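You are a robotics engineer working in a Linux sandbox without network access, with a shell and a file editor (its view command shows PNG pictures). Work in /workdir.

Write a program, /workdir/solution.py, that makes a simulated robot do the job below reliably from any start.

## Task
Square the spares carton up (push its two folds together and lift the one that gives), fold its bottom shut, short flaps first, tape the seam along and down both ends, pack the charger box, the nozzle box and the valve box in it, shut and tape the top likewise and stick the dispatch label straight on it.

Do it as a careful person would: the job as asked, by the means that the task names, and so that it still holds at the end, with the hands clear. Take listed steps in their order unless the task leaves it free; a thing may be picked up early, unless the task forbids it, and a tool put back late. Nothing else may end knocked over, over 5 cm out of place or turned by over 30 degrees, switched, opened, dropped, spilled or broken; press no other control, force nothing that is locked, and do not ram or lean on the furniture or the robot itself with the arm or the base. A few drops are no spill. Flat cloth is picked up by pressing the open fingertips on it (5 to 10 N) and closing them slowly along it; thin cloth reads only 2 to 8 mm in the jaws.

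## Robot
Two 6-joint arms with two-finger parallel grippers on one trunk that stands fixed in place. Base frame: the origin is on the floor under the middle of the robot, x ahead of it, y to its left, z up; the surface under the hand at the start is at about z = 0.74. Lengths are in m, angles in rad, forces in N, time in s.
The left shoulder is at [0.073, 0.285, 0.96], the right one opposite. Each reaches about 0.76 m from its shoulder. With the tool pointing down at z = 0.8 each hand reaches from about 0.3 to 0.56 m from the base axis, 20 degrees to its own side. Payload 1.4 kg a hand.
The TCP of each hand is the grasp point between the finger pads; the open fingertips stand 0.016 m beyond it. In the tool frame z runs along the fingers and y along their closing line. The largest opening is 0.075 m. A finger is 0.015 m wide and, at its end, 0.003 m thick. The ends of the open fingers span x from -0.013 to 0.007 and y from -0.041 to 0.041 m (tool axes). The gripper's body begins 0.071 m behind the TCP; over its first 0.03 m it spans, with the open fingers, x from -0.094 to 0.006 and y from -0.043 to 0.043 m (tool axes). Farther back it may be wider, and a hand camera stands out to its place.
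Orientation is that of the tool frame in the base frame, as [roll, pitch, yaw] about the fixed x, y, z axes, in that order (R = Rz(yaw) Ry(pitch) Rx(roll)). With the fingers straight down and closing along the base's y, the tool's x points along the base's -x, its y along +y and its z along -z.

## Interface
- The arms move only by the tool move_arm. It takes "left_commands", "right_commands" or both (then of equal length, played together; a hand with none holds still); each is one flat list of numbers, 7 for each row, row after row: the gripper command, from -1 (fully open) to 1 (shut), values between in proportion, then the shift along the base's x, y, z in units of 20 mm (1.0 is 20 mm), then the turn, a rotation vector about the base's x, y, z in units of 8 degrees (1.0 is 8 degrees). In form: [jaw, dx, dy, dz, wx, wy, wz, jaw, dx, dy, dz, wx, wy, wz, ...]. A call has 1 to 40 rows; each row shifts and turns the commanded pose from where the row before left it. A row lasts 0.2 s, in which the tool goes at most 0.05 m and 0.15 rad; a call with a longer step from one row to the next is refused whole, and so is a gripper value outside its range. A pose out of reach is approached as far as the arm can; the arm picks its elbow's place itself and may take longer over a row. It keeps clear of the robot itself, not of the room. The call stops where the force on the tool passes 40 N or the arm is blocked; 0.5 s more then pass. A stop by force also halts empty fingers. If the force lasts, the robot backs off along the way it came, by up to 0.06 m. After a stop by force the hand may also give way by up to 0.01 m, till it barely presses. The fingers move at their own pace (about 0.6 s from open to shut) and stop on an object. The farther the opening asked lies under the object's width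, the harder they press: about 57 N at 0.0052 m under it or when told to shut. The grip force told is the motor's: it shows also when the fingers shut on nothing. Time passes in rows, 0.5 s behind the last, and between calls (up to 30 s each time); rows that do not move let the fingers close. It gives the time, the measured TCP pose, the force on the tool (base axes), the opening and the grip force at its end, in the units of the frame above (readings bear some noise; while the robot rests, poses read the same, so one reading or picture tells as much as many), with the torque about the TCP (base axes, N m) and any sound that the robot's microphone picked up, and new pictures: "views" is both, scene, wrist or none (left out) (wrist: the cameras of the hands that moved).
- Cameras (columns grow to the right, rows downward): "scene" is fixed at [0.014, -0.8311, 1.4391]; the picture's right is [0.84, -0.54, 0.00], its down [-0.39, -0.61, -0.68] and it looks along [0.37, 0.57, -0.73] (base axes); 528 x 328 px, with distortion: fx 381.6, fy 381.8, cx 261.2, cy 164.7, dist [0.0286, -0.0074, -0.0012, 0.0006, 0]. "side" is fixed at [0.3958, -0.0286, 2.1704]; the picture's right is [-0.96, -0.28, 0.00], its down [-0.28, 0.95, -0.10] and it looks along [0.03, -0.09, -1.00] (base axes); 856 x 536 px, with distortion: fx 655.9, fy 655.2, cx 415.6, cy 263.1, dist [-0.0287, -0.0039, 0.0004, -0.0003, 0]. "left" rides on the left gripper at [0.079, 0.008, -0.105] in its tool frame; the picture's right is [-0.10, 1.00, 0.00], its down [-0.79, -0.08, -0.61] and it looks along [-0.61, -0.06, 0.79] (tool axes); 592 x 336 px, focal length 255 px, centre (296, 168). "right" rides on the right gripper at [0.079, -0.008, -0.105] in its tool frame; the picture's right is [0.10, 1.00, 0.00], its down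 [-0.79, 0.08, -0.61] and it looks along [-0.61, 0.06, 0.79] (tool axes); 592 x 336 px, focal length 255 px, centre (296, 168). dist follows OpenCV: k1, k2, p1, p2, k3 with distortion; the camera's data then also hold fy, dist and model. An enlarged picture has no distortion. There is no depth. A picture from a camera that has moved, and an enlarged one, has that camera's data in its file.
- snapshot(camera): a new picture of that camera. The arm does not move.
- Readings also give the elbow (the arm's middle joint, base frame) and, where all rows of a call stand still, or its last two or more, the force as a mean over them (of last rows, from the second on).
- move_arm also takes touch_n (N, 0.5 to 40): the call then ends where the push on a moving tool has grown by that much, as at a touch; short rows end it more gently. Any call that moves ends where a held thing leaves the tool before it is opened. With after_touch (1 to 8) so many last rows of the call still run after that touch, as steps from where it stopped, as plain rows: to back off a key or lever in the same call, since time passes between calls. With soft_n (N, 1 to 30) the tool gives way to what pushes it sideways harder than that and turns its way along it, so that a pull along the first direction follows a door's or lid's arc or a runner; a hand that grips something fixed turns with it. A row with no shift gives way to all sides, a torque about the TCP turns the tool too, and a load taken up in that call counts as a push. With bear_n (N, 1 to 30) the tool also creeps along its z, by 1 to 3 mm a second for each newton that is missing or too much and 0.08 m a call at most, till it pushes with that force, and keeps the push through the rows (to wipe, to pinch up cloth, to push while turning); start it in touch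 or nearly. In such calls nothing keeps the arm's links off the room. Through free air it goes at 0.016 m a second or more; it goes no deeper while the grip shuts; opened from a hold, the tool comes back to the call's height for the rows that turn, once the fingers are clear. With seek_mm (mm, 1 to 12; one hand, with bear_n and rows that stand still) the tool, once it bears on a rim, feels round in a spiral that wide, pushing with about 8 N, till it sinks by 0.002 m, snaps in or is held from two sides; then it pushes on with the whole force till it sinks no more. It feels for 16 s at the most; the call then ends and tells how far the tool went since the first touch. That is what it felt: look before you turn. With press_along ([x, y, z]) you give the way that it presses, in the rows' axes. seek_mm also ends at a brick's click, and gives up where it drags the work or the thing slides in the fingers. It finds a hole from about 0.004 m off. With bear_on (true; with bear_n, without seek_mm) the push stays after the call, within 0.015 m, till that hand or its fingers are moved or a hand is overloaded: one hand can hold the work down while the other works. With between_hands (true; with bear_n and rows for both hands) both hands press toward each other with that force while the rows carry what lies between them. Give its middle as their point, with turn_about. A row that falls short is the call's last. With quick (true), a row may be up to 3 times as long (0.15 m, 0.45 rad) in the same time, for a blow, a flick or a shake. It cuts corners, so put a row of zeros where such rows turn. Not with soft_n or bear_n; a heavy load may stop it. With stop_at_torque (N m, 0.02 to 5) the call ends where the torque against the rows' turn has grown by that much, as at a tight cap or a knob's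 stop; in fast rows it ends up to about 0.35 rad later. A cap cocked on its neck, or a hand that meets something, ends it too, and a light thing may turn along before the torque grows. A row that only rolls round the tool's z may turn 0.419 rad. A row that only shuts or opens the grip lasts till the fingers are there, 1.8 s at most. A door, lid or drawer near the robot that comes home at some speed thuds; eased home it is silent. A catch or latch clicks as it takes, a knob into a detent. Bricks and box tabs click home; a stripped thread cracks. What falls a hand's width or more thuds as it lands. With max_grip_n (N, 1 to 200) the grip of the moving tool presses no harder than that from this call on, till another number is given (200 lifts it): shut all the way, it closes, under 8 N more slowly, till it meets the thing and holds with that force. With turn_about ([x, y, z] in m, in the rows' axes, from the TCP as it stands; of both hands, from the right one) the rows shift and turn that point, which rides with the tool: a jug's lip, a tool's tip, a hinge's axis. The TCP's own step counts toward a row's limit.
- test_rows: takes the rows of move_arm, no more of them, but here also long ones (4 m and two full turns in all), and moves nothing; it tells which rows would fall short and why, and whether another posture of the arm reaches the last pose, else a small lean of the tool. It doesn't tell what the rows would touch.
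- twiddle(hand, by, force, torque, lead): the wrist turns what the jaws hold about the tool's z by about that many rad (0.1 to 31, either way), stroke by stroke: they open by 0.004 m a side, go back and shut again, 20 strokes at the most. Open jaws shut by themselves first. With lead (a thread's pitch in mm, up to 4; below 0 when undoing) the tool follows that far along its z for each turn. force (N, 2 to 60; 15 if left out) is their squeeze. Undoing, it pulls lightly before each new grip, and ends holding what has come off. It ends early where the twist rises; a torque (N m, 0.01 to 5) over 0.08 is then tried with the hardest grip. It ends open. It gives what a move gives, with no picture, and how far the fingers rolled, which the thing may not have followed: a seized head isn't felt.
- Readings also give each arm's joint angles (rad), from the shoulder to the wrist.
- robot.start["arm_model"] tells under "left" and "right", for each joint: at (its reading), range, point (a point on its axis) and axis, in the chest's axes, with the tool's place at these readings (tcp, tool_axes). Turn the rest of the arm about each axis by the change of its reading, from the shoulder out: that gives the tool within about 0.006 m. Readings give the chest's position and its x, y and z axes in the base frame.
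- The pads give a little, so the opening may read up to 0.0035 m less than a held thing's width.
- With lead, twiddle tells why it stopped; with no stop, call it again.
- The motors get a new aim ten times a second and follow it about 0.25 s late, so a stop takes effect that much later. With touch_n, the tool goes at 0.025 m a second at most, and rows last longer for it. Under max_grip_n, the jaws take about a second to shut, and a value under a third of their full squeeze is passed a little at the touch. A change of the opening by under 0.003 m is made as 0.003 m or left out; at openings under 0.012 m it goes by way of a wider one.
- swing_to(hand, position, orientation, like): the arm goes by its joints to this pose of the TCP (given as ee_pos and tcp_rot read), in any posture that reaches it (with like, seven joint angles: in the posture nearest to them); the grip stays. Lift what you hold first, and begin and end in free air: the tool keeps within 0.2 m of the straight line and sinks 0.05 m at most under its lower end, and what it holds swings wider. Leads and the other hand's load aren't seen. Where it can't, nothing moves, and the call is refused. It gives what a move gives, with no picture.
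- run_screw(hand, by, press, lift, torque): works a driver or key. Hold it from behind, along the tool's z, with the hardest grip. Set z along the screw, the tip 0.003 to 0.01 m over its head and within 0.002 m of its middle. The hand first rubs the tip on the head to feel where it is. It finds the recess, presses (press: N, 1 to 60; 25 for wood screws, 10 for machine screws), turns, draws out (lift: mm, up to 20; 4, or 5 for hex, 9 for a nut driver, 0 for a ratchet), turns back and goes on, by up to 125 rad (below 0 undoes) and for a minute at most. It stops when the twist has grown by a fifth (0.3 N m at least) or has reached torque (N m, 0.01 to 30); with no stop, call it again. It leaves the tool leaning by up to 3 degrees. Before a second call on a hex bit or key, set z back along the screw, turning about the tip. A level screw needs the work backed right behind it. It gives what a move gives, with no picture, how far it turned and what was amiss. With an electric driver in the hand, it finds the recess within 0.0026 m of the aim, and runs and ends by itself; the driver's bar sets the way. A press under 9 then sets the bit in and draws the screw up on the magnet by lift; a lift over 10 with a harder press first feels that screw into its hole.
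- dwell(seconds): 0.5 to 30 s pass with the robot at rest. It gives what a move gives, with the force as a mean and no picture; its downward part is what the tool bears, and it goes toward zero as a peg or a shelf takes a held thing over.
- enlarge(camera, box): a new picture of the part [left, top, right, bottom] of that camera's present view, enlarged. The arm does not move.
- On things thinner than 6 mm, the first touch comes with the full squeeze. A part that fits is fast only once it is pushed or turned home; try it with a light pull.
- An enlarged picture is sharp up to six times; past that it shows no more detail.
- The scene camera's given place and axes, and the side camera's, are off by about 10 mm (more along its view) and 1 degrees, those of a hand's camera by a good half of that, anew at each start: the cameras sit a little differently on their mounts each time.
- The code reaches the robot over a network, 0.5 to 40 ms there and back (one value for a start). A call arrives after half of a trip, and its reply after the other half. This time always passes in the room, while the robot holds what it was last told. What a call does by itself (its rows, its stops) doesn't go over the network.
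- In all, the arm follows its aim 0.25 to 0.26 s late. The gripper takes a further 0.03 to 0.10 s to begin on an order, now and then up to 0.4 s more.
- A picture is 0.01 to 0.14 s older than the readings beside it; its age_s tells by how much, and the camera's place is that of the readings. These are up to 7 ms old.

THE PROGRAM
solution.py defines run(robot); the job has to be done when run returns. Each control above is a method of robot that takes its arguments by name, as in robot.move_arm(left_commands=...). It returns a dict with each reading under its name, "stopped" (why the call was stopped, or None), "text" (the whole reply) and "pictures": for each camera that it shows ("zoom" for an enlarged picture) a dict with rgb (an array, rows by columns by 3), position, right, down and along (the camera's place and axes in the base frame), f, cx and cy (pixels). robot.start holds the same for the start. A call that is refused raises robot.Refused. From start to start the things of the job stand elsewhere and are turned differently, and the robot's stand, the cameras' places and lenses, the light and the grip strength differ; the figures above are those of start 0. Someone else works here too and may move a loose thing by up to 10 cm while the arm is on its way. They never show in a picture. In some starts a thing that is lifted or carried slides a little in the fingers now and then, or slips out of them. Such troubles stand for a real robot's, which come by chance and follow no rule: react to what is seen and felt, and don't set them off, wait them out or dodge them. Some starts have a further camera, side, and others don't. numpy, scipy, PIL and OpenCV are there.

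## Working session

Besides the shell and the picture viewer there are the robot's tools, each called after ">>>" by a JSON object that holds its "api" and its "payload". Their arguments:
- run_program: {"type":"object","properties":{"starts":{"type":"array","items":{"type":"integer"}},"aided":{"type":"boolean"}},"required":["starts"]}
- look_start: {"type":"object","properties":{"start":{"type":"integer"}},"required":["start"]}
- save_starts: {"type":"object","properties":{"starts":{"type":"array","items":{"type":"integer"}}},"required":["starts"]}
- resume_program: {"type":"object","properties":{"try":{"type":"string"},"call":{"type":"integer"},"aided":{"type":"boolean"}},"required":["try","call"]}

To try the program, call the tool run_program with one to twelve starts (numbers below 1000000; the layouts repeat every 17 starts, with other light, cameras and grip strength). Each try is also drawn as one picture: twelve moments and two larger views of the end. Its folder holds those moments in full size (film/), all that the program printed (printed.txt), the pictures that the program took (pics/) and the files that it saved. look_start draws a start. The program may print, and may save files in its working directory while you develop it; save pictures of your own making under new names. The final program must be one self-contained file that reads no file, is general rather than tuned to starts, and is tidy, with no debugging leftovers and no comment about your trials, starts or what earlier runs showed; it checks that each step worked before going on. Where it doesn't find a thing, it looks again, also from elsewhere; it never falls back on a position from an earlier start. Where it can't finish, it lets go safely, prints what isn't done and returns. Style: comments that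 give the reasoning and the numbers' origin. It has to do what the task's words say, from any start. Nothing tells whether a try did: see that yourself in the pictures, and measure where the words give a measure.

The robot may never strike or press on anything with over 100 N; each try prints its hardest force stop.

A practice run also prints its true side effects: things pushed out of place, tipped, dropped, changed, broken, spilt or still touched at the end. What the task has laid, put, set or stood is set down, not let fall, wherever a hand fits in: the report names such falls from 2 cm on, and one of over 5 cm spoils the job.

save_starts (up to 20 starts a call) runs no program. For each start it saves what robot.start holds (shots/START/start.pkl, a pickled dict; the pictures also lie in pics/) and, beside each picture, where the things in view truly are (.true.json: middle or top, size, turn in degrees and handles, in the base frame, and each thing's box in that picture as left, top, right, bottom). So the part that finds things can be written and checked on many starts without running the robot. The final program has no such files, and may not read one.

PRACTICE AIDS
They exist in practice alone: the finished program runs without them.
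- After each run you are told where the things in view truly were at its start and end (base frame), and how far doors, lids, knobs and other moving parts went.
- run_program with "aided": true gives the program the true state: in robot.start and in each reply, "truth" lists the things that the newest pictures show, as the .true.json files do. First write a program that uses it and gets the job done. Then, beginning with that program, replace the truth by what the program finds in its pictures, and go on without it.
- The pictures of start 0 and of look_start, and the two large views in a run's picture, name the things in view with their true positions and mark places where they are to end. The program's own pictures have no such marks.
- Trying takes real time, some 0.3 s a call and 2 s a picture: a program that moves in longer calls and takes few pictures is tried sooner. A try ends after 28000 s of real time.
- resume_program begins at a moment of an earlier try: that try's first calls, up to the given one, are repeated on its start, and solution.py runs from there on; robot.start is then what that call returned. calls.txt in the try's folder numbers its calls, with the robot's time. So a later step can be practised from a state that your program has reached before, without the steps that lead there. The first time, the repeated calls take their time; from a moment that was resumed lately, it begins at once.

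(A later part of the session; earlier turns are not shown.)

>>> {"api": "run_program", "payload": {"starts": [18,37,21,40,26,27,46,48], "aided": true}}

```text
start 18: the program ran to its end; ended at 2800 s after 1483 calls; force stops 0; side effects: none; picture: runs/098_start18/film.png
truly, at the start (base frame, m): spares carton middle [0.383, -0.194, 0.742], turned -96.0 degrees; charger box middle [0.313, 0.063, 0.76], turned 89.0 degrees; spares carton inside top [0.339, -0.189, 0.828], turned -96.0 degrees; nozzle box middle [0.445, 0.061, 0.756], turned 128.0 degrees; valve box middle [0.363, 0.286, 0.758], turned 166.0 degrees; dispatch label middle [0.556, 0.089, 0.815], turned -90.0 degrees; spares carton left bottom flap middle [0.298, -0.149, 0.749], turned to 0.0 degrees (shut 90.0, open 0.0); spares carton front bottom flap middle [0.29, -0.184, 0.742], turned to 0.0 degrees (shut 90.0, open 0.0); spares carton left wall middle [0.387, -0.159, 0.749], turned to 2.0 degrees (shut 90.0, open 0.0); spares carton back bottom flap middle [0.272, -0.352, 0.752], turned to 0.0 degrees (shut 90.0, open 0.0); spares carton left top flap middle [0.477, -0.168, 0.749], turned to 0.0 degrees (shut 90.0, open 0.0); spares carton front top flap middle [0.477, -0.204, 0.742], turned to 0.0 degrees (shut 90.0, open 0.0); spares carton back wall middle [0.365, -0.362, 0.752], turned to 178.0 degrees (shut 90.0, open 0.0); spares carton right bottom flap middle [0.272, -0.388, 0.745], turned to -0.0 degrees (shut 90.0, open 0.0); spares carton right wall middle [0.361, -0.398, 0.745], turned to 2.0 degrees (shut 90.0, open 0.0); spares carton back top flap middle [0.459, -0.372, 0.752], turned to 0.0 degrees (shut 90.0, open 0.0)
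truly, at the end (base frame, m): spares carton middle [0.318, -0.211, 0.876], turned -64.0 degrees; charger box middle [0.313, 0.063, 0.76], turned 89.0 degrees; spares carton inside top [0.396, -0.173, 0.921], turned -64.0 degrees; nozzle box middle [0.445, 0.061, 0.756], turned 128.0 degrees; valve box middle [0.363, 0.286, 0.758], turned 166.0 degrees; dispatch label middle [0.556, 0.089, 0.815], turned -90.0 degrees; spares carton front bottom flap middle [0.349, -0.196, 0.953], turned to 53.5 degrees (shut 90.0, open 0.0); spares carton right bottom flap middle [0.433, -0.246, 0.922], turned to 91.8 degrees (shut 90.0, open 0.0); spares carton front top flap middle [0.319, -0.21, 0.783], turned to 1.2 degrees (shut 90.0, open 0.0); spares carton left bottom flap middle [0.362, -0.106, 0.919], turned to 95.7 degrees (shut 90.0, open 0.0); spares carton right wall middle [0.45, -0.286, 0.876], turned to 87.8 degrees (shut 90.0, open 0.0); spares carton back bottom flap middle [0.446, -0.156, 0.953], turned to 52.8 degrees (shut 90.0, open 0.0); spares carton left wall middle [0.345, -0.066, 0.876], turned to 87.8 degrees (shut 90.0, open 0.0); spares carton right top flap middle [0.45, -0.285, 0.787], turned to 1.2 degrees (shut 90.0, open 0.0); spares carton back wall middle [0.477, -0.142, 0.876], turned to 92.2 degrees (shut 90.0, open 0.0); spares carton left top flap middle [0.345, -0.066, 0.787], turned to 0.0 degrees (shut 90.0, open 0.0)
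truly, parts that move: spares carton left bottom flap turns from 90 (shut) to 0 (open) degrees: 0 at the start, 0 to 160.2 on the way, 95.7 at the end; spares carton front bottom flap turns from 90 (shut) to 0 (open) degrees: 0 at the start, -8.1 to 90.4 on the way, 53.5 at the end; spares carton left wall turns from 90 (shut) to 0 (open) degrees: 2 at the start, 2 to 135 on the way, 87.8 at the end; spares carton back bottom flap turns from 90 (shut) to 0 (open) degrees: 0 at the start, -26.6 to 90.3 on the way, 52.8 at the end; spares carton left top flap turns from 90 (shut) to 0 (open) degrees: 0 at the start, 0 to 0 on the way, 0 at the end; spares carton front top flap turns from 90 (shut) to 0 (open) degrees: 0 at the start, -1 to 4.3 on the way, 1.2 at the end; spares carton back wall turns from 90 (shut) to 0 (open) degrees: 178 at the start, 45 to 178 on the way, 92.2 at the end; spares carton right bottom flap turns from 90 (shut) to 0 (open) degrees: -0 at the start, -0.2 to 154.1 on the way, 91.8 at the end
seal: a move was stopped: stopped in row 1 (right hand): the held thing left the tool; the commanded pose is now the measured one
set_right: the gun is not where it was
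take_stock: the gun was not found
set_right: the gun was not found
take_stock: the gun was not found
set_right: the gun was not found
take_stock: the gun was not found
set_right: the gun was not found
take_stock: the gun was not found
set_right: the gun was not found
take_stock: the gun was not found
set_right: the gun was not found
take_stock: the gun was not found
tidy_gun: the gun was not found
take_stock: the gun was not found
tidy_gun: the gun was not found
take_stock: the gun was not found
tidy_gun: the gun was not found
take_stock: the gun was not found
tidy_gun: the gun was not found

start 37: the program ran to its end; ended at 1800 s after 1282 calls; force stops 0; side effects: none; picture: runs/098_start37/film.png
truly, at the start (base frame, m): spares carton middle [0.511, -0.172, 0.742], turned -106.0 degrees; charger box middle [0.498, 0.296, 0.76], turned -161.0 degrees; spares carton inside top [0.468, -0.16, 0.828], turned -106.0 degrees; nozzle box middle [0.401, 0.066, 0.756], turned -152.0 degrees; valve box middle [0.604, 0.239, 0.758], turned -175.0 degrees; dispatch label middle [0.574, 0.115, 0.815], turned -123.0 degrees; spares carton left bottom flap middle [0.435, -0.113, 0.749], turned to 0.0 degrees (shut 90.0, open 0.0); spares carton front bottom flap middle [0.421, -0.146, 0.742], turned to 0.0 degrees (shut 90.0, open 0.0); spares carton back bottom flap middle [0.373, -0.309, 0.752], turned to 0.0 degrees (shut 90.0, open 0.0); spares carton left wall middle [0.521, -0.139, 0.749], turned to 2.0 degrees (shut 90.0, open 0.0); spares carton back wall middle [0.463, -0.335, 0.752], turned to 178.0 degrees (shut 90.0, open 0.0); spares carton left top flap middle [0.607, -0.164, 0.749], turned to 0.0 degrees (shut 90.0, open 0.0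); spares carton front top flap middle [0.601, -0.199, 0.742], turned to 0.0 degrees (shut 90.0, open 0.0); label feeder middle [0.596, 0.101, 0.777], turned -123.0 degrees; spares carton back top flap middle [0.553, -0.362, 0.752], turned to 0.0 degrees (shut 90.0, open 0.0)
truly, at the end (base frame, m): spares carton middle [0.506, -0.178, 0.792], turned -61.0 degrees; dispatch label middle [0.471, -0.201, 0.845], turned -151.0 degrees; spares carton back top flap middle [0.393, -0.243, 0.843], turned to 90.1 degrees (shut 90.0, open 0.0); spares carton back wall middle [0.355, -0.264, 0.792], turned to 90.8 degrees (shut 90.0, open 0.0); spares carton left top flap middle [0.393, -0.152, 0.839], turned to 90.8 degrees (shut 90.0, open 0.0); spares carton right top flap middle [0.468, -0.29, 0.839], turned to 89.8 degrees (shut 90.0, open 0.0); spares carton front top flap middle [0.469, -0.199, 0.843], turned to 90.1 degrees (shut 90.0, open 0.0); spares carton left wall middle [0.372, -0.114, 0.792], turned to 89.2 degrees (shut 90.0, open 0.0); spares carton right wall middle [0.489, -0.328, 0.792], turned to 89.2 degrees (shut 90.0, open 0.0)
truly, parts that move: spares carton left bottom flap turns from 90 (shut) to 0 (open) degrees: 0 at the start, -0.7 to 160.7 on the way, 92 at the end; spares carton front bottom flap turns from 90 (shut) to 0 (open) degrees: 0 at the start, -5 to 90.4 on the way, 90 at the end; spares carton back bottom flap turns from 90 (shut) to 0 (open) degrees: 0 at the start, -16.4 to 90.3 on the way, 90 at the end; spares carton left wall turns from 90 (shut) to 0 (open) degrees: 2 at the start, 2 to 135 on the way, 89.2 at the end; spares carton back wall turns from 90 (shut) to 0 (open) degrees: 178 at the start, 45 to 178 on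 the way, 90.8 at the end; spares carton left top flap turns from 90 (shut) to 0 (open) degrees: 0 at the start, -0.3 to 154.1 on the way, 90.8 at the end; spares carton front top flap turns from 90 (shut) to 0 (open) degrees: 0 at the start, -4.8 to 90.3 on the way, 90.1 at the end; spares carton back top flap turns from 90 (shut) to 0 (open) degrees: 0 at the start, -4.8 to 90.3 on the way, 90.1 at the end
square: a move was stopped: stopped in row 5 (left hand): the arm was blocked (hand on something outside); the commanded pose is now the measured one
pack_box: the charger box was moved

start 21: the program ran to its end; ended at 1581 s after 1132 calls; force stops 0; side effects: none; picture: runs/098_start21/film.png
truly, at the start (base frame, m): spares carton middle [0.528, -0.142, 0.742], turned -99.0 degrees; charger box middle [0.402, 0.14, 0.76], turned -97.0 degrees; spares carton inside top [0.484, -0.135, 0.828], turned -99.0 degrees; nozzle box middle [0.519, 0.137, 0.756], turned -25.0 degrees; valve box middle [0.545, 0.242, 0.758], turned 143.0 degrees; dispatch label middle [0.63, 0.07, 0.815], turned -90.0 degrees; spares carton front bottom flap middle [0.436, -0.127, 0.742], turned to 0.0 degrees (shut 90.0, open 0.0); spares carton left bottom flap middle [0.445, -0.093, 0.749], turned to 0.0 degrees (shut 90.0, open 0.0); spares carton back bottom flap middle [0.408, -0.294, 0.752], turned to 0.0 degrees (shut 90.0, open 0.0); spares carton right bottom flap middle [0.407, -0.33, 0.745], turned to -0.0 degrees (shut 90.0, open 0.0); spares carton left wall middle [0.534, -0.107, 0.749], turned to 2.0 degrees (shut 90.0, open 0.0); spares carton back wall middle [0.501, -0.309, 0.752], turned to 178.0 degrees (shut 90.0, open 0.0); label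 feeder middle [0.656, 0.07, 0.777], turned -90.0 degrees; spares carton right wall middle [0.495, -0.344, 0.745], turned to 2.0 degrees (shut 90.0, open 0.0); spares carton left top flap middle [0.623, -0.121, 0.749], turned to 0.0 degrees (shut 90.0, open 0.0); spares carton front top flap middle [0.621, -0.157, 0.742], turned to 0.0 degrees (shut 90.0, open 0.0)
truly, at the end (base frame, m): spares carton middle [0.497, -0.168, 0.792], turned -65.0 degrees; dispatch label middle [0.461, -0.192, 0.845], turned -156.0 degrees; spares carton back top flap middle [0.38, -0.225, 0.843], turned to 90.2 degrees (shut 90.0, open 0.0); spares carton back wall middle [0.341, -0.244, 0.792], turned to 90.9 degrees (shut 90.0, open 0.0); spares carton right top flap middle [0.452, -0.277, 0.839], turned to 90.0 degrees (shut 90.0, open 0.0); spares carton left top flap middle [0.386, -0.134, 0.835], turned to 95.4 degrees (shut 90.0, open 0.0); spares carton front top flap middle [0.458, -0.186, 0.843], turned to 90.2 degrees (shut 90.0, open 0.0); spares carton right wall middle [0.471, -0.316, 0.792], turned to 89.1 degrees (shut 90.0, open 0.0); spares carton left wall middle [0.367, -0.095, 0.792], turned to 89.1 degrees (shut 90.0, open 0.0)
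truly, parts that move: spares carton front bottom flap turns from 90 (shut) to 0 (open) degrees: 0 at the start, -4.7 to 90.3 on the way, 90 at the end; spares carton left bottom flap turns from 90 (shut) to 0 (open) degrees: 0 at the start, 0 to 154.8 on the way, 89.7 at the end; spares carton back bottom flap turns from 90 (shut) to 0 (open) degrees: 0 at the start, -15.1 to 90.3 on the way, 90 at the end; spares carton right bottom flap turns from 90 (shut) to 0 (open) degrees: -0 at the start, -0.1 to 147 on the way, 89.7 at the end; spares carton left wall turns from 90 (shut) to 0 (open) degrees: 2 at the start, 2 to 135 on the way, 89.1 at the end; spares carton back wall turns from 90 (shut) to 0 (open) degrees: 178 at the start, 45 to 178 on the way, 90.9 at the end; spares carton right wall turns from 90 (shut) to 0 (open) degrees: 2 at the start, 2 to 135 on the way, 89.1 at the end; spares carton left top flap turns from 90 (shut) to 0 (open) degrees: 0 at the start, 0 to 162.9 on the way, 95.4 at the end
pack_box: a move was stopped: stopped in row 5 (right hand): the held thing left the tool; the commanded pose is now the measured one

start 40: the program ran to its end; ended at 1642 s after 1168 calls; force stops 0; side effects: none; picture: runs/098_start40/film.png
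truly, at the start (base frame, m): spares carton middle [0.507, -0.231, 0.742], turned -94.0 degrees; charger box middle [0.357, 0.078, 0.76], turned 63.0 degrees; spares carton inside top [0.463, -0.228, 0.828], turned -94.0 degrees; nozzle box middle [0.484, -0.009, 0.756], turned 44.0 degrees; valve box middle [0.469, 0.169, 0.758], turned 58.0 degrees; dispatch label middle [0.58, -0.03, 0.815], turned -90.0 degrees; spares carton left bottom flap middle [0.42, -0.19, 0.749], turned to 0.0 degrees (shut 90.0, open 0.0); spares carton front bottom flap middle [0.414, -0.225, 0.742], turned to 0.0 degrees (shut 90.0, open 0.0); spares carton left wall middle [0.509, -0.196, 0.749], turned to 2.0 degrees (shut 90.0, open 0.0); spares carton back bottom flap middle [0.403, -0.394, 0.752], turned to 0.0 degrees (shut 90.0, open 0.0); spares carton back wall middle [0.496, -0.4, 0.752], turned to 178.0 degrees (shut 90.0, open 0.0); spares carton left top flap middle [0.599, -0.201, 0.749], turned to 0.0 degrees (shut 90.0, open 0.0); spares carton front top flap middle [0.601, -0.237, 0.742], turned to 0.0 degrees (shut 90.0, open 0.0); spares carton back top flap middle [0.59, -0.406, 0.752], turned to 0.0 degrees (shut 90.0, open 0.0); label feeder middle [0.606, -0.03, 0.777], turned -90.0 degrees
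truly, at the end (base frame, m): spares carton middle [0.468, -0.171, 0.792], turned -66.0 degrees; dispatch label middle [0.431, -0.193, 0.846], turned -156.0 degrees; spares carton back top flap middle [0.349, -0.226, 0.843], turned to 90.2 degrees (shut 90.0, open 0.0); spares carton back wall middle [0.31, -0.244, 0.792], turned to 90.3 degrees (shut 90.0, open 0.0); spares carton right top flap middle [0.421, -0.279, 0.839], turned to 89.9 degrees (shut 90.0, open 0.0); spares carton left top flap middle [0.356, -0.136, 0.838], turned to 91.0 degrees (shut 90.0, open 0.0); spares carton front top flap middle [0.428, -0.189, 0.843], turned to 90.2 degrees (shut 90.0, open 0.0); spares carton right wall middle [0.439, -0.318, 0.792], turned to 89.7 degrees (shut 90.0, open 0.0); spares carton left wall middle [0.338, -0.097, 0.792], turned to 89.7 degrees (shut 90.0, open 0.0)
truly, parts that move: spares carton left bottom flap turns from 90 (shut) to 0 (open) degrees: 0 at the start, -1.1 to 161.7 on the way, 89.7 at the end; spares carton front bottom flap turns from 90 (shut) to 0 (open) degrees: 0 at the start, -5.3 to 90.3 on the way, 90 at the end; spares carton left wall turns from 90 (shut) to 0 (open) degrees: 2 at the start, 2 to 135 on the way, 89.7 at the end; spares carton back bottom flap turns from 90 (shut) to 0 (open) degrees: 0 at the start, -26 to 90.3 on the way, 90 at the end; spares carton back wall turns from 90 (shut) to 0 (open) degrees: 178 at the start, 45 to 178 on the way, 90.3 at the end; spares carton left top flap turns from 90 (shut) to 0 (open) degrees: 0 at the start, -1.4 to 155.8 on the way, 91 at the end; spares carton front top flap turns from 90 (shut) to 0 (open) degrees: 0 at the start, -10.1 to 90.3 on the way, 90.2 at the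 end; spares carton back top flap turns from 90 (shut) to 0 (open) degrees: 0 at the start, -5.2 to 90.3 on the way, 90.2 at the end
pack_box: a move was stopped: stopped in row 5 (left hand): the held thing left the tool; the commanded pose is now the measured one
pack_box: the charger box was moved

start 26: the program ran to its end; ended at 1602 s after 1220 calls; force stops 0; side effects: none; picture: runs/098_start26/film.png
truly, at the start (base frame, m): spares carton middle [0.495, -0.235, 0.742], turned -90.0 degrees; charger box middle [0.421, 0.123, 0.76], turned 141.0 degrees; spares carton inside top [0.45, -0.235, 0.828], turned -90.0 degrees; nozzle box middle [0.486, 0.005, 0.756], turned 114.0 degrees; valve box middle [0.581, 0.149, 0.758], turned -85.0 degrees; dispatch label middle [0.63, -0.03, 0.815], turned -90.0 degrees; spares carton left bottom flap middle [0.405, -0.2, 0.749], turned to 0.0 degrees (shut 90.0, open 0.0); spares carton front bottom flap middle [0.401, -0.235, 0.742], turned to 0.0 degrees (shut 90.0, open 0.0); spares carton left wall middle [0.495, -0.2, 0.749], turned to 2.0 degrees (shut 90.0, open 0.0); spares carton back bottom flap middle [0.401, -0.405, 0.752], turned to 0.0 degrees (shut 90.0, open 0.0); spares carton back wall middle [0.495, -0.405, 0.752], turned to 178.0 degrees (shut 90.0, open 0.0); spares carton left top flap middle [0.585, -0.2, 0.749], turned to 0.0 degrees (shut 90.0, open 0.0); spares carton front top flap middle [0.589, -0.235, 0.742], turned to 0.0 degrees (shut 90.0, open 0.0); spares carton back top flap middle [0.589, -0.405, 0.752], turned to 0.0 degrees (shut 90.0, open 0.0); label feeder middle [0.656, -0.03, 0.777], turned -90.0 degrees
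truly, at the end (base frame, m): spares carton middle [0.504, -0.175, 0.792], turned -64.0 degrees; dispatch label middle [0.466, -0.199, 0.845], turned -154.0 degrees; spares carton back top flap middle [0.387, -0.234, 0.843], turned to 90.2 degrees (shut 90.0, open 0.0); spares carton back wall middle [0.348, -0.253, 0.792], turned to 90.5 degrees (shut 90.0, open 0.0); spares carton left top flap middle [0.392, -0.143, 0.835], turned to 94.9 degrees (shut 90.0, open 0.0); spares carton right top flap middle [0.46, -0.285, 0.839], turned to 89.9 degrees (shut 90.0, open 0.0); spares carton front top flap middle [0.465, -0.194, 0.843], turned to 90.2 degrees (shut 90.0, open 0.0); spares carton left wall middle [0.372, -0.105, 0.792], turned to 89.5 degrees (shut 90.0, open 0.0); spares carton right wall middle [0.479, -0.324, 0.792], turned to 89.5 degrees (shut 90.0, open 0.0)
truly, parts that move: spares carton left bottom flap turns from 90 (shut) to 0 (open) degrees: 0 at the start, 0 to 153.7 on the way, 89.7 at the end; spares carton front bottom flap turns from 90 (shut) to 0 (open) degrees: 0 at the start, -4.9 to 90.3 on the way, 90 at the end; spares carton left wall turns from 90 (shut) to 0 (open) degrees: 2 at the start, 2 to 135 on the way, 89.5 at the end; spares carton back bottom flap turns from 90 (shut) to 0 (open) degrees: 0 at the start, -5.2 to 90.3 on the way, 90 at the end; spares carton back wall turns from 90 (shut) to 0 (open) degrees: 178 at the start, 45 to 178 on the way, 90.5 at the end; spares carton left top flap turns from 90 (shut) to 0 (open) degrees: 0 at the start, 0 to 162 on the way, 94.9 at the end; spares carton front top flap turns from 90 (shut) to 0 (open) degrees: 0 at the start, -6.7 to 90.3 on the way, 90.2 at the end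; spares carton back top flap turns from 90 (shut) to 0 (open) degrees: 0 at the start, -4.5 to 90.3 on the way, 90.2 at the end

start 27: the program ran to its end; ended at 1544 s after 1121 calls; force stops 0; side effects: none; picture: runs/098_start27/film.png
truly, at the start (base frame, m): spares carton middle [0.445, -0.135, 0.742], turned -90.0 degrees; charger box middle [0.581, 0.213, 0.76], turned -68.0 degrees; spares carton inside top [0.4, -0.135, 0.828], turned -90.0 degrees; nozzle box middle [0.454, 0.089, 0.756], turned -167.0 degrees; valve box middle [0.403, 0.227, 0.758], turned -20.0 degrees; dispatch label middle [0.58, 0.07, 0.815], turned -90.0 degrees; spares carton left bottom flap middle [0.355, -0.1, 0.749], turned to 0.0 degrees (shut 90.0, open 0.0); spares carton front bottom flap middle [0.351, -0.135, 0.742], turned to 0.0 degrees (shut 90.0, open 0.0); spares carton left wall middle [0.445, -0.1, 0.749], turned to 2.0 degrees (shut 90.0, open 0.0); spares carton back bottom flap middle [0.351, -0.305, 0.752], turned to 0.0 degrees (shut 90.0, open 0.0); label feeder middle [0.606, 0.07, 0.777], turned -90.0 degrees; spares carton right bottom flap middle [0.355, -0.34, 0.745], turned to -0.0 degrees (shut 90.0, open 0.0); spares carton back wall middle [0.445, -0.305, 0.752], turned to 178.0 degrees (shut 90.0, open 0.0); spares carton left top flap middle [0.535, -0.1, 0.749], turned to 0.0 degrees (shut 90.0, open 0.0); spares carton front top flap middle [0.539, -0.135, 0.742], turned to 0.0 degrees (shut 90.0, open 0.0); spares carton right wall middle [0.445, -0.34, 0.745], turned to 2.0 degrees (shut 90.0, open 0.0)
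truly, at the end (base frame, m): spares carton middle [0.463, -0.179, 0.792], turned -61.0 degrees; dispatch label middle [0.426, -0.204, 0.845], turned -151.0 degrees; spares carton back top flap middle [0.35, -0.244, 0.843], turned to 90.2 degrees (shut 90.0, open 0.0); spares carton back wall middle [0.312, -0.265, 0.792], turned to 90.8 degrees (shut 90.0, open 0.0); spares carton left top flap middle [0.35, -0.153, 0.835], turned to 95.7 degrees (shut 90.0, open 0.0); spares carton right top flap middle [0.425, -0.291, 0.839], turned to 89.9 degrees (shut 90.0, open 0.0); spares carton front top flap middle [0.425, -0.2, 0.843], turned to 90.2 degrees (shut 90.0, open 0.0); spares carton left wall middle [0.329, -0.116, 0.792], turned to 89.2 degrees (shut 90.0, open 0.0); spares carton right wall middle [0.447, -0.329, 0.792], turned to 89.2 degrees (shut 90.0, open 0.0)
truly, parts that move: spares carton left bottom flap turns from 90 (shut) to 0 (open) degrees: 0 at the start, 0 to 149.5 on the way, 89.7 at the end; spares carton front bottom flap turns from 90 (shut) to 0 (open) degrees: 0 at the start, -8.1 to 90.3 on the way, 90 at the end; spares carton left wall turns from 90 (shut) to 0 (open) degrees: 2 at the start, 2 to 135 on the way, 89.2 at the end; spares carton back bottom flap turns from 90 (shut) to 0 (open) degrees: 0 at the start, -28.2 to 90.4 on the way, 90 at the end; spares carton right bottom flap turns from 90 (shut) to 0 (open) degrees: -0 at the start, -0 to 156.3 on the way, 89.7 at the end; spares carton back wall turns from 90 (shut) to 0 (open) degrees: 178 at the start, 45 to 178 on the way, 90.8 at the end; spares carton left top flap turns from 90 (shut) to 0 (open) degrees: 0 at the start, 0 to 162.6 on the way, 95.7 at the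 end; spares carton front top flap turns from 90 (shut) to 0 (open) degrees: 0 at the start, -10.1 to 90.3 on the way, 90.2 at the end
shut: a flap is stuck

start 46: the program ran to its end; ended at 1651 s after 1197 calls; force stops 0; side effects: none; picture: runs/098_start46/film.png
truly, at the start (base frame, m): spares carton middle [0.416, -0.243, 0.742], turned -1.0 degrees; charger box middle [0.33, 0.023, 0.76], turned -151.0 degrees; spares carton inside top [0.416, -0.288, 0.828], turned -1.0 degrees; nozzle box middle [0.572, 0.191, 0.756], turned 147.0 degrees; valve box middle [0.483, -0.001, 0.758], turned 110.0 degrees; dispatch label middle [0.589, -0.006, 0.815], turned -79.0 degrees; spares carton left wall middle [0.381, -0.243, 0.749], turned to 2.0 degrees (shut 90.0, open 0.0); spares carton left top flap middle [0.382, -0.153, 0.749], turned to 0.0 degrees (shut 90.0, open 0.0); spares carton front top flap middle [0.417, -0.149, 0.742], turned to 0.0 degrees (shut 90.0, open 0.0); spares carton left bottom flap middle [0.38, -0.333, 0.749], turned to 0.0 degrees (shut 90.0, open 0.0); spares carton front bottom flap middle [0.415, -0.337, 0.742], turned to 0.0 degrees (shut 90.0, open 0.0); spares carton back wall middle [0.586, -0.245, 0.752], turned to 178.0 degrees (shut 90.0, open 0.0); spares carton back top flap middle [0.587, -0.151, 0.752], turned to 0.0 degrees (shut 90.0, open 0.0); spares carton back bottom flap middle [0.585, -0.339, 0.752], turned to 0.0 degrees (shut 90.0, open 0.0); spares carton right top flap middle [0.622, -0.155, 0.745], turned to -0.0 degrees (shut 90.0, open 0.0); spares carton right bottom flap middle [0.62, -0.335, 0.745], turned to -0.0 degrees (shut 90.0, open 0.0)
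truly, at the end (base frame, m): spares carton middle [0.479, -0.182, 0.792], turned -65.0 degrees; dispatch label middle [0.439, -0.201, 0.846], turned -155.0 degrees; spares carton back top flap middle [0.361, -0.239, 0.843], turned to 90.2 degrees (shut 90.0, open 0.0); spares carton back wall middle [0.322, -0.257, 0.792], turned to 90.5 degrees (shut 90.0, open 0.0); spares carton right top flap middle [0.433, -0.291, 0.839], turned to 89.9 degrees (shut 90.0, open 0.0); spares carton left top flap middle [0.367, -0.148, 0.838], turned to 91.6 degrees (shut 90.0, open 0.0); spares carton front top flap middle [0.44, -0.201, 0.843], turned to 90.2 degrees (shut 90.0, open 0.0); spares carton right wall middle [0.452, -0.33, 0.792], turned to 89.5 degrees (shut 90.0, open 0.0); spares carton left wall middle [0.349, -0.11, 0.792], turned to 89.5 degrees (shut 90.0, open 0.0)
truly, parts that move: spares carton left wall turns from 90 (shut) to 0 (open) degrees: 2 at the start, 2 to 135 on the way, 89.5 at the end; spares carton left top flap turns from 90 (shut) to 0 (open) degrees: 0 at the start, 0 to 157.4 on the way, 91.6 at the end; spares carton front top flap turns from 90 (shut) to 0 (open) degrees: 0 at the start, -6.5 to 90.3 on the way, 90.2 at the end; spares carton left bottom flap turns from 90 (shut) to 0 (open) degrees: 0 at the start, -0.2 to 162.7 on the way, 93.7 at the end; spares carton front bottom flap turns from 90 (shut) to 0 (open) degrees: 0 at the start, -10.9 to 90.5 on the way, 90 at the end; spares carton back wall turns from 90 (shut) to 0 (open) degrees: 178 at the start, 45 to 178 on the way, 90.5 at the end; spares carton back top flap turns from 90 (shut) to 0 (open) degrees: 0 at the start, -4.5 to 90.3 on the way, 90.2 at the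 end; spares carton back bottom flap turns from 90 (shut) to 0 (open) degrees: 0 at the start, -27.2 to 90.3 on the way, 90 at the end

start 48: the program ran to its end; ended at 1746 s after 1267 calls; force stops 1, the hardest at 40 N; side effects: none; picture: runs/098_start48/film.png
truly, at the start (base frame, m): spares carton middle [0.398, -0.179, 0.742], turned -57.0 degrees; charger box middle [0.344, 0.135, 0.76], turned -53.0 degrees; spares carton inside top [0.361, -0.204, 0.828], turned -57.0 degrees; nozzle box middle [0.465, 0.128, 0.756], turned -168.0 degrees; valve box middle [0.6, 0.209, 0.758], turned 57.0 degrees; dispatch label middle [0.582, 0.055, 0.815], turned -94.0 degrees; spares carton left bottom flap middle [0.304, -0.2, 0.749], turned to 0.0 degrees (shut 90.0, open 0.0); spares carton front bottom flap middle [0.32, -0.231, 0.742], turned to 0.0 degrees (shut 90.0, open 0.0); spares carton left wall middle [0.379, -0.15, 0.749], turned to 2.0 degrees (shut 90.0, open 0.0); spares carton left top flap middle [0.454, -0.1, 0.749], turned to 0.0 degrees (shut 90.0, open 0.0); spares carton front top flap middle [0.477, -0.128, 0.742], turned to 0.0 degrees (shut 90.0, open 0.0); spares carton back bottom flap middle [0.414, -0.373, 0.752], turned to 0.0 degrees (shut 90.0, open 0.0); spares carton back wall middle [0.492, -0.321, 0.752], turned to 178.0 degrees (shut 90.0, open 0.0); spares carton right bottom flap middle [0.436, -0.4, 0.745], turned to -0.0 degrees (shut 90.0, open 0.0); spares carton back top flap middle [0.57, -0.269, 0.752], turned to 0.0 degrees (shut 90.0, open 0.0); label feeder middle [0.608, 0.053, 0.777], turned -94.0 degrees
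truly, at the end (base frame, m): spares carton middle [0.469, -0.174, 0.792], turned -63.0 degrees; dispatch label middle [0.434, -0.199, 0.845], turned -153.0 degrees; spares carton back top flap middle [0.353, -0.235, 0.843], turned to 90.2 degrees (shut 90.0, open 0.0); spares carton back wall middle [0.314, -0.254, 0.792], turned to 90.8 degrees (shut 90.0, open 0.0); spares carton right top flap middle [0.426, -0.285, 0.839], turned to 89.9 degrees (shut 90.0, open 0.0); spares carton left top flap middle [0.356, -0.144, 0.834], turned to 96.5 degrees (shut 90.0, open 0.0); spares carton front top flap middle [0.43, -0.194, 0.843], turned to 90.2 degrees (shut 90.0, open 0.0); spares carton right wall middle [0.446, -0.323, 0.792], turned to 89.2 degrees (shut 90.0, open 0.0); spares carton left wall middle [0.337, -0.106, 0.792], turned to 89.2 degrees (shut 90.0, open 0.0)
truly, parts that move: spares carton left bottom flap turns from 90 (shut) to 0 (open) degrees: 0 at the start, 0 to 165 on the way, 94.9 at the end; spares carton front bottom flap turns from 90 (shut) to 0 (open) degrees: 0 at the start, -4.7 to 90.4 on the way, 90 at the end; spares carton left wall turns from 90 (shut) to 0 (open) degrees: 2 at the start, 2 to 135 on the way, 89.2 at the end; spares carton left top flap turns from 90 (shut) to 0 (open) degrees: 0 at the start, 0 to 165 on the way, 96.5 at the end; spares carton front top flap turns from 90 (shut) to 0 (open) degrees: 0 at the start, -3.5 to 90.3 on the way, 90.2 at the end; spares carton back bottom flap turns from 90 (shut) to 0 (open) degrees: 0 at the start, -27.5 to 90.3 on the way, 90 at the end; spares carton back wall turns from 90 (shut) to 0 (open) degrees: 178 at the start, 45 to 178 on the way, 90.8 at the end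; spares carton right bottom flap turns from 90 (shut) to 0 (open) degrees: -0 at the start, -0 to 152.5 on the way, 89.7 at the end
square: a move was stopped: stopped in row 7 (left hand): the force on the tool passed its limit at 40 N (the readings are from after the stop); the commanded pose is now the measured one
pack_box: a move was stopped: stopped in row 8 (right hand): the held thing left the tool; the commanded pose is now the measured one
```

```bash
cd /workdir; ls runs | tail -8; grep -n -i -E "trouble|DONE|held|anchor|gun" runs/098_start18/log.txt | cut -c1-260 | head -80
```

```text
098_start18
098_start21
098_start26
098_start27
098_start37
098_start40
098_start46
098_start48
2:[69 134s] gun 2,1,1(0.89 540) fee -4,-1,-0(0.59 162) cha -4,0,-0(0.81 285) noz -4,0,0(0.86 221) val -3,0,-0(0.74 97) [ 0.4 -0.2] [0.98 0.96 1.   1.   1.01 0.96 1.03 0.98]
3:[69 134s] DONE survey 0 |  |
15:[102 187s] DONE square 0 |  |
20:[123 228s] DONE stand_up 0 |  |
132:[434 569s] DONE shut 0 |  |
133:[441 583s] refresh gun x 0.532 y -0.570 yaw 3 (0.87 177) | gun 4,1,1(0.87 177)
134:[441 583s] shift gun [-0.04  0.04 40.  ] 1.0 |  |
136:[445 589s] glance gun x 0.533 y -0.570 yaw 2 (0.83 177) | gun 5,0,0(0.83 177)
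137:[459 610s] refresh gun x 0.499 y -0.540 yaw 43 (0.78 268) | gun 0,4,1(0.78 268)
146:[483 631s] glance gun x 0.501 y -0.541 yaw 43 (0.83 170) | gun 1,4,1(0.83 170)
147:[491 638s] held slid [ 1. -1.  2.] turned [ 1.  0. -1.] (0.54 142) | vs truth [5. 7. 0.]
148:[495 645s] held slid [ 3. -1. -1.] turned [ 1.  1. -1.] (0.11 25) | vs truth [-3.  4. -8.]
150:[502 653s] held slid [ 4. -1. -2.] turned [-0.  0. -2.] (0.27 66) | vs truth [-4.  5. -9.]
152:[506 658s] trouble: a move was stopped: stopped in row 1 (right hand): the held thing left the tool; the commanded pose is now the measured one ['tape:2273', 'roll:2204', 'move:451', 'play:406']
157:[538 714s] find gun r0 0.499,-0.616,171 (0.34 49); r1 0.524,-0.601,167 (0.14 23); r2 0.515,-0.593,164 (0.27 47); r3 0.513,-0.579,169 (0.41 86); | truth [0.522, -0.582, 0.767] 168.0 176
159:[544 728s] refresh gun x 0.516 y -0.579 yaw 170 rest 3 (0.33 94) | gun -5,2,2(0.33 94)
160:[544 728s] roll over gun 3 right [-15, ((0, 0, 60), 1)] -4.09 |  |
163:[548 739s] glance gun NOT FOUND | gun -5,2,2(0.33 94)
164:[548 739s] trouble: the gun is not where it was ['set_right:2875', 'shift_gun:2118', 'grip_gun:2088', 'glance:1333']
169:[578 793s] find gun r0 0.695,-0.619,-12 (0.20 72); r1 0.531,-0.596,166 (0.10 39); r2 0.519,-0.586,162 (0.14 63); r3 0.515,-0.579,168 (0.26 127); | truth [0.522, -0.582, 0.767] 168.0 176
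170:[609 836s] find gun r0 0.692,-0.617,-10 (0.19 155); r1 0.528,-0.597,166 (0.09 83); r2 0.518,-0.587,162 (0.17 162); r3 0.515,-0.580,169 (0.29 319); | truth [0.522, -0.582, 0.767] 168.0 176
171:[609 836s] trouble: the gun was not found ['attempt:2964', 'take_stock:2935', 'refresh:1377', 'seek:1393']
172:[620 891s] find gun r0 0.696,-0.619,-11 (0.22 69); r1 0.491,-0.582,162 (0.09 36); r2 0.503,-0.585,163 (0.15 64); r3 0.515,-0.579,168 (0.29 131); | truth [0.522, -0.582, 0.767] 168.0 176
173:[651 937s] find gun r0 0.694,-0.618,-10 (0.19 144); r1 0.520,-0.583,159 (0.10 90); r2 0.516,-0.585,161 (0.16 153); r3 0.515,-0.579,170 (0.29 298); | truth [0.522, -0.582, 0.767] 168.0 176
174:[651 937s] trouble: the gun was not found ['attempt:2964', 'set_right:2867', 'refresh:1377', 'seek:1393']
179:[681 1022s] find gun r0 0.695,-0.619,-12 (0.20 70); r1 0.530,-0.595,165 (0.10 40); r2 0.519,-0.586,162 (0.13 61); r3 0.516,-0.579,168 (0.25 123); | truth [0.522, -0.582, 0.767] 168.0 176
180:[712 1066s] find gun r0 0.693,-0.617,-10 (0.19 156); r1 0.528,-0.598,166 (0.09 85); r2 0.517,-0.586,161 (0.17 163); r3 0.515,-0.580,169 (0.29 319); | truth [0.522, -0.582, 0.767] 168.0 176
181:[712 1066s] trouble: the gun was not found ['attempt:2964', 'take_stock:2935', 'refresh:1377', 'seek:1393']
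182:[723 1120s] find gun r0 0.696,-0.620,-11 (0.22 68); r1 0.493,-0.583,162 (0.09 37); r2 0.520,-0.586,161 (0.13 57); r3 0.515,-0.579,168 (0.28 127); | truth [0.522, -0.582, 0.767] 168.0 176
183:[754 1165s] find gun r0 0.694,-0.618,-10 (0.18 140); r1 0.519,-0.582,159 (0.11 101); r2 0.518,-0.585,161 (0.16 148); r3 0.515,-0.579,169 (0.29 294); | truth [0.522, -0.582, 0.767] 168.0 176
184:[754 1165s] trouble: the gun was not found ['attempt:2964', 'set_right:2867', 'refresh:1377', 'seek:1393']
189:[784 1250s] find gun r0 0.695,-0.619,-11 (0.21 71); r1 0.532,-0.597,166 (0.11 44); r2 0.505,-0.585,162 (0.15 67); r3 0.516,-0.579,168 (0.26 127); | truth [0.522, -0.582, 0.767] 168.0 176
190:[815 1293s] find gun r0 0.692,-0.617,-10 (0.19 160); r1 0.527,-0.600,166 (0.10 92); r2 0.518,-0.587,162 (0.17 166); r3 0.515,-0.580,169 (0.30 324); | truth [0.522, -0.582, 0.767] 168.0 176
191:[815 1293s] trouble: the gun was not found ['attempt:2964', 'take_stock:2935', 'refresh:1377', 'seek:1393']
192:[826 1347s] find gun r0 0.696,-0.619,-11 (0.22 68); r1 0.492,-0.582,162 (0.09 38); r2 0.505,-0.584,161 (0.13 57); r3 0.516,-0.579,169 (0.29 131); | truth [0.522, -0.582, 0.767] 168.0 176
193:[857 1391s] find gun r0 0.694,-0.618,-10 (0.19 141); r1 0.522,-0.582,159 (0.11 98); r2 0.512,-0.585,161 (0.16 152); r3 0.515,-0.579,170 (0.29 298); | truth [0.522, -0.582, 0.767] 168.0 176
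194:[857 1391s] trouble: the gun was not found ['attempt:2964', 'set_right:2867', 'refresh:1377', 'seek:1393']
199:[887 1475s] find gun r0 0.694,-0.619,-12 (0.20 71); r1 0.489,-0.583,164 (0.09 41); r2 0.506,-0.585,162 (0.15 66); r3 0.516,-0.579,168 (0.26 127); | truth [0.522, -0.582, 0.767] 168.0 176
200:[918 1519s] find gun r0 0.693,-0.618,-11 (0.19 159); r1 0.527,-0.595,165 (0.10 91); r2 0.519,-0.586,162 (0.17 163); r3 0.515,-0.579,169 (0.29 318); | truth [0.522, -0.582, 0.767] 168.0 176
201:[918 1519s] trouble: the gun was not found ['attempt:2964', 'take_stock:2935', 'refresh:1377', 'seek:1393']
202:[929 1573s] find gun r0 0.694,-0.619,-11 (0.21 68); r1 0.494,-0.583,163 (0.09 38); r2 0.505,-0.584,161 (0.13 56); r3 0.516,-0.579,169 (0.29 131); | truth [0.522, -0.582, 0.767] 168.0 176
203:[960 1618s] find gun r0 0.694,-0.618,-10 (0.19 146); r1 0.519,-0.582,159 (0.11 99); r2 0.518,-0.585,161 (0.15 144); r3 0.515,-0.579,170 (0.29 301); | truth [0.522, -0.582, 0.767] 168.0 176
204:[960 1618s] trouble: the gun was not found ['attempt:2964', 'set_right:2867', 'refresh:1377', 'seek:1393']
209:[990 1704s] find gun r0 0.693,-0.617,-10 (0.20 70); r1 0.530,-0.596,166 (0.10 41); r2 0.503,-0.586,163 (0.15 66); r3 0.516,-0.579,168 (0.25 123); | truth [0.522, -0.582, 0.767] 168.0 176
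210:[1021 1748s] find gun r0 0.693,-0.617,-10 (0.19 159); r1 0.528,-0.598,166 (0.10 86); r2 0.516,-0.587,161 (0.17 162); r3 0.515,-0.580,169 (0.29 317); | truth [0.522, -0.582, 0.767] 168.0 176
211:[1021 1748s] trouble: the gun was not found ['attempt:2964', 'take_stock:2935', 'refresh:1377', 'seek:1393']
212:[1032 1802s] find gun r0 0.694,-0.619,-11 (0.22 68); r1 0.492,-0.582,162 (0.10 40); r2 0.505,-0.584,162 (0.13 56); r3 0.516,-0.579,169 (0.28 129); | truth [0.522, -0.582, 0.767] 168.0 176
213:[1063 1847s] find gun r0 0.694,-0.618,-10 (0.19 141); r1 0.524,-0.581,158 (0.10 93); r2 0.518,-0.584,161 (0.17 154); r3 0.515,-0.579,169 (0.29 293); | truth [0.522, -0.582, 0.767] 168.0 176
214:[1063 1847s] trouble: the gun was not found ['attempt:2964', 'set_right:2867', 'refresh:1377', 'seek:1393']
219:[1093 1932s] find gun r0 0.695,-0.618,-11 (0.21 72); r1 0.531,-0.597,166 (0.10 41); r2 0.502,-0.586,164 (0.15 67); r3 0.516,-0.579,168 (0.25 124); | truth [0.522, -0.582, 0.767] 168.0 176
220:[1124 1975s] find gun r0 0.693,-0.618,-11 (0.20 162); r1 0.528,-0.596,165 (0.10 87); r2 0.518,-0.586,161 (0.17 163); r3 0.515,-0.580,169 (0.29 315); | truth [0.522, -0.582, 0.767] 168.0 176
221:[1124 1975s] trouble: the gun was not found ['attempt:2964', 'take_stock:2935', 'refresh:1377', 'seek:1393']
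222:[1135 2030s] find gun r0 0.696,-0.619,-11 (0.22 70); r1 0.493,-0.582,163 (0.09 39); r2 0.504,-0.584,162 (0.14 60); r3 0.515,-0.579,168 (0.29 133); | truth [0.522, -0.582, 0.767] 168.0 176
223:[1166 2074s] find gun r0 0.694,-0.618,-10 (0.18 140); r1 0.521,-0.581,159 (0.12 105); r2 0.517,-0.584,161 (0.16 152); r3 0.515,-0.579,169 (0.29 299); | truth [0.522, -0.582, 0.767] 168.0 176
224:[1166 2074s] trouble: the gun was not found ['attempt:2964', 'tidy_gun:2154', 'refresh:1377', 'seek:1393']
229:[1196 2158s] find gun r0 0.695,-0.619,-12 (0.20 70); r1 0.531,-0.597,166 (0.11 44); r2 0.505,-0.586,162 (0.15 68); r3 0.516,-0.579,168 (0.26 126); | truth [0.522, -0.582, 0.767] 168.0 176
230:[1227 2201s] find gun r0 0.693,-0.617,-10 (0.19 156); r1 0.528,-0.598,166 (0.09 83); r2 0.517,-0.587,162 (0.16 159); r3 0.515,-0.580,169 (0.29 317); | truth [0.522, -0.582, 0.767] 168.0 176
231:[1227 2201s] trouble: the gun was not found ['attempt:2964', 'take_stock:2935', 'refresh:1377', 'seek:1393']
232:[1238 2255s] find gun r0 0.695,-0.620,-11 (0.22 68); r1 0.493,-0.583,163 (0.10 40); r2 0.506,-0.585,161 (0.14 59); r3 0.515,-0.579,169 (0.29 133); | truth [0.522, -0.582, 0.767] 168.0 176
233:[1269 2299s] find gun r0 0.694,-0.618,-10 (0.19 143); r1 0.521,-0.581,158 (0.11 97); r2 0.518,-0.585,161 (0.15 144); r3 0.515,-0.579,169 (0.29 298); | truth [0.522, -0.582, 0.767] 168.0 176
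234:[1269 2299s] trouble: the gun was not found ['attempt:2964', 'tidy_gun:2154', 'refresh:1377', 'seek:1393']
239:[1299 2384s] find gun r0 0.694,-0.619,-11 (0.21 71); r1 0.531,-0.597,166 (0.11 44); r2 0.519,-0.586,161 (0.14 63); r3 0.518,-0.579,167 (0.27 131); | truth [0.522, -0.582, 0.767] 168.0 176
240:[1330 2426s] find gun r0 0.692,-0.617,-10 (0.19 159); r1 0.528,-0.598,165 (0.10 90); r2 0.517,-0.587,161 (0.17 161); r3 0.515,-0.580,169 (0.30 325); | truth [0.522, -0.582, 0.767] 168.0 176
241:[1330 2426s] trouble: the gun was not found ['attempt:2964', 'take_stock:2935', 'refresh:1377', 'seek:1393']
242:[1341 2480s] find gun r0 0.695,-0.619,-11 (0.22 68); r1 0.493,-0.583,162 (0.10 40); r2 0.503,-0.584,162 (0.13 57); r3 0.515,-0.579,168 (0.28 127); | truth [0.522, -0.582, 0.767] 168.0 176
243:[1372 2524s] find gun r0 0.694,-0.618,-10 (0.19 143); r1 0.520,-0.582,159 (0.11 95); r2 0.519,-0.585,161 (0.16 147); r3 0.516,-0.579,169 (0.29 296); | truth [0.522, -0.582, 0.767] 168.0 176
244:[1372 2524s] trouble: the gun was not found ['attempt:2964', 'tidy_gun:2154', 'refresh:1377', 'seek:1393']
249:[1402 2608s] find gun r0 0.518,-0.576,151 (0.32 153); r1 0.524,-0.579,158 (0.10 44); r2 0.520,-0.584,161 (0.14 64); r3 0.515,-0.579,168 (0.25 120); | truth [0.522, -0.582, 0.767] 168.0 176
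250:[1433 2652s] find gun r0 0.692,-0.617,-10 (0.19 156); r1 0.529,-0.598,166 (0.09 85); r2 0.517,-0.587,162 (0.17 164); r3 0.515,-0.580,169 (0.30 322); | truth [0.522, -0.582, 0.767] 168.0 176
251:[1433 2652s] trouble: the gun was not found ['attempt:2964', 'take_stock:2935', 'refresh:1377', 'seek:1393']
252:[1445 2707s] find gun r0 0.694,-0.619,-11 (0.22 69); r1 0.494,-0.583,163 (0.10 40); r2 0.502,-0.583,162 (0.13 58); r3 0.515,-0.579,169 (0.28 130); | truth [0.522, -0.582, 0.767] 168.0 176
253:[1476 2752s] find gun r0 0.694,-0.618,-10 (0.19 142); r1 0.520,-0.582,159 (0.11 100); r2 0.518,-0.585,161 (0.15 145); r3 0.515,-0.579,169 (0.29 302); | truth [0.522, -0.582, 0.767] 168.0 176
254:[1476 2752s] trouble: the gun was not found ['attempt:2964', 'tidy_gun:2154', 'refresh:1377', 'seek:1393']
```

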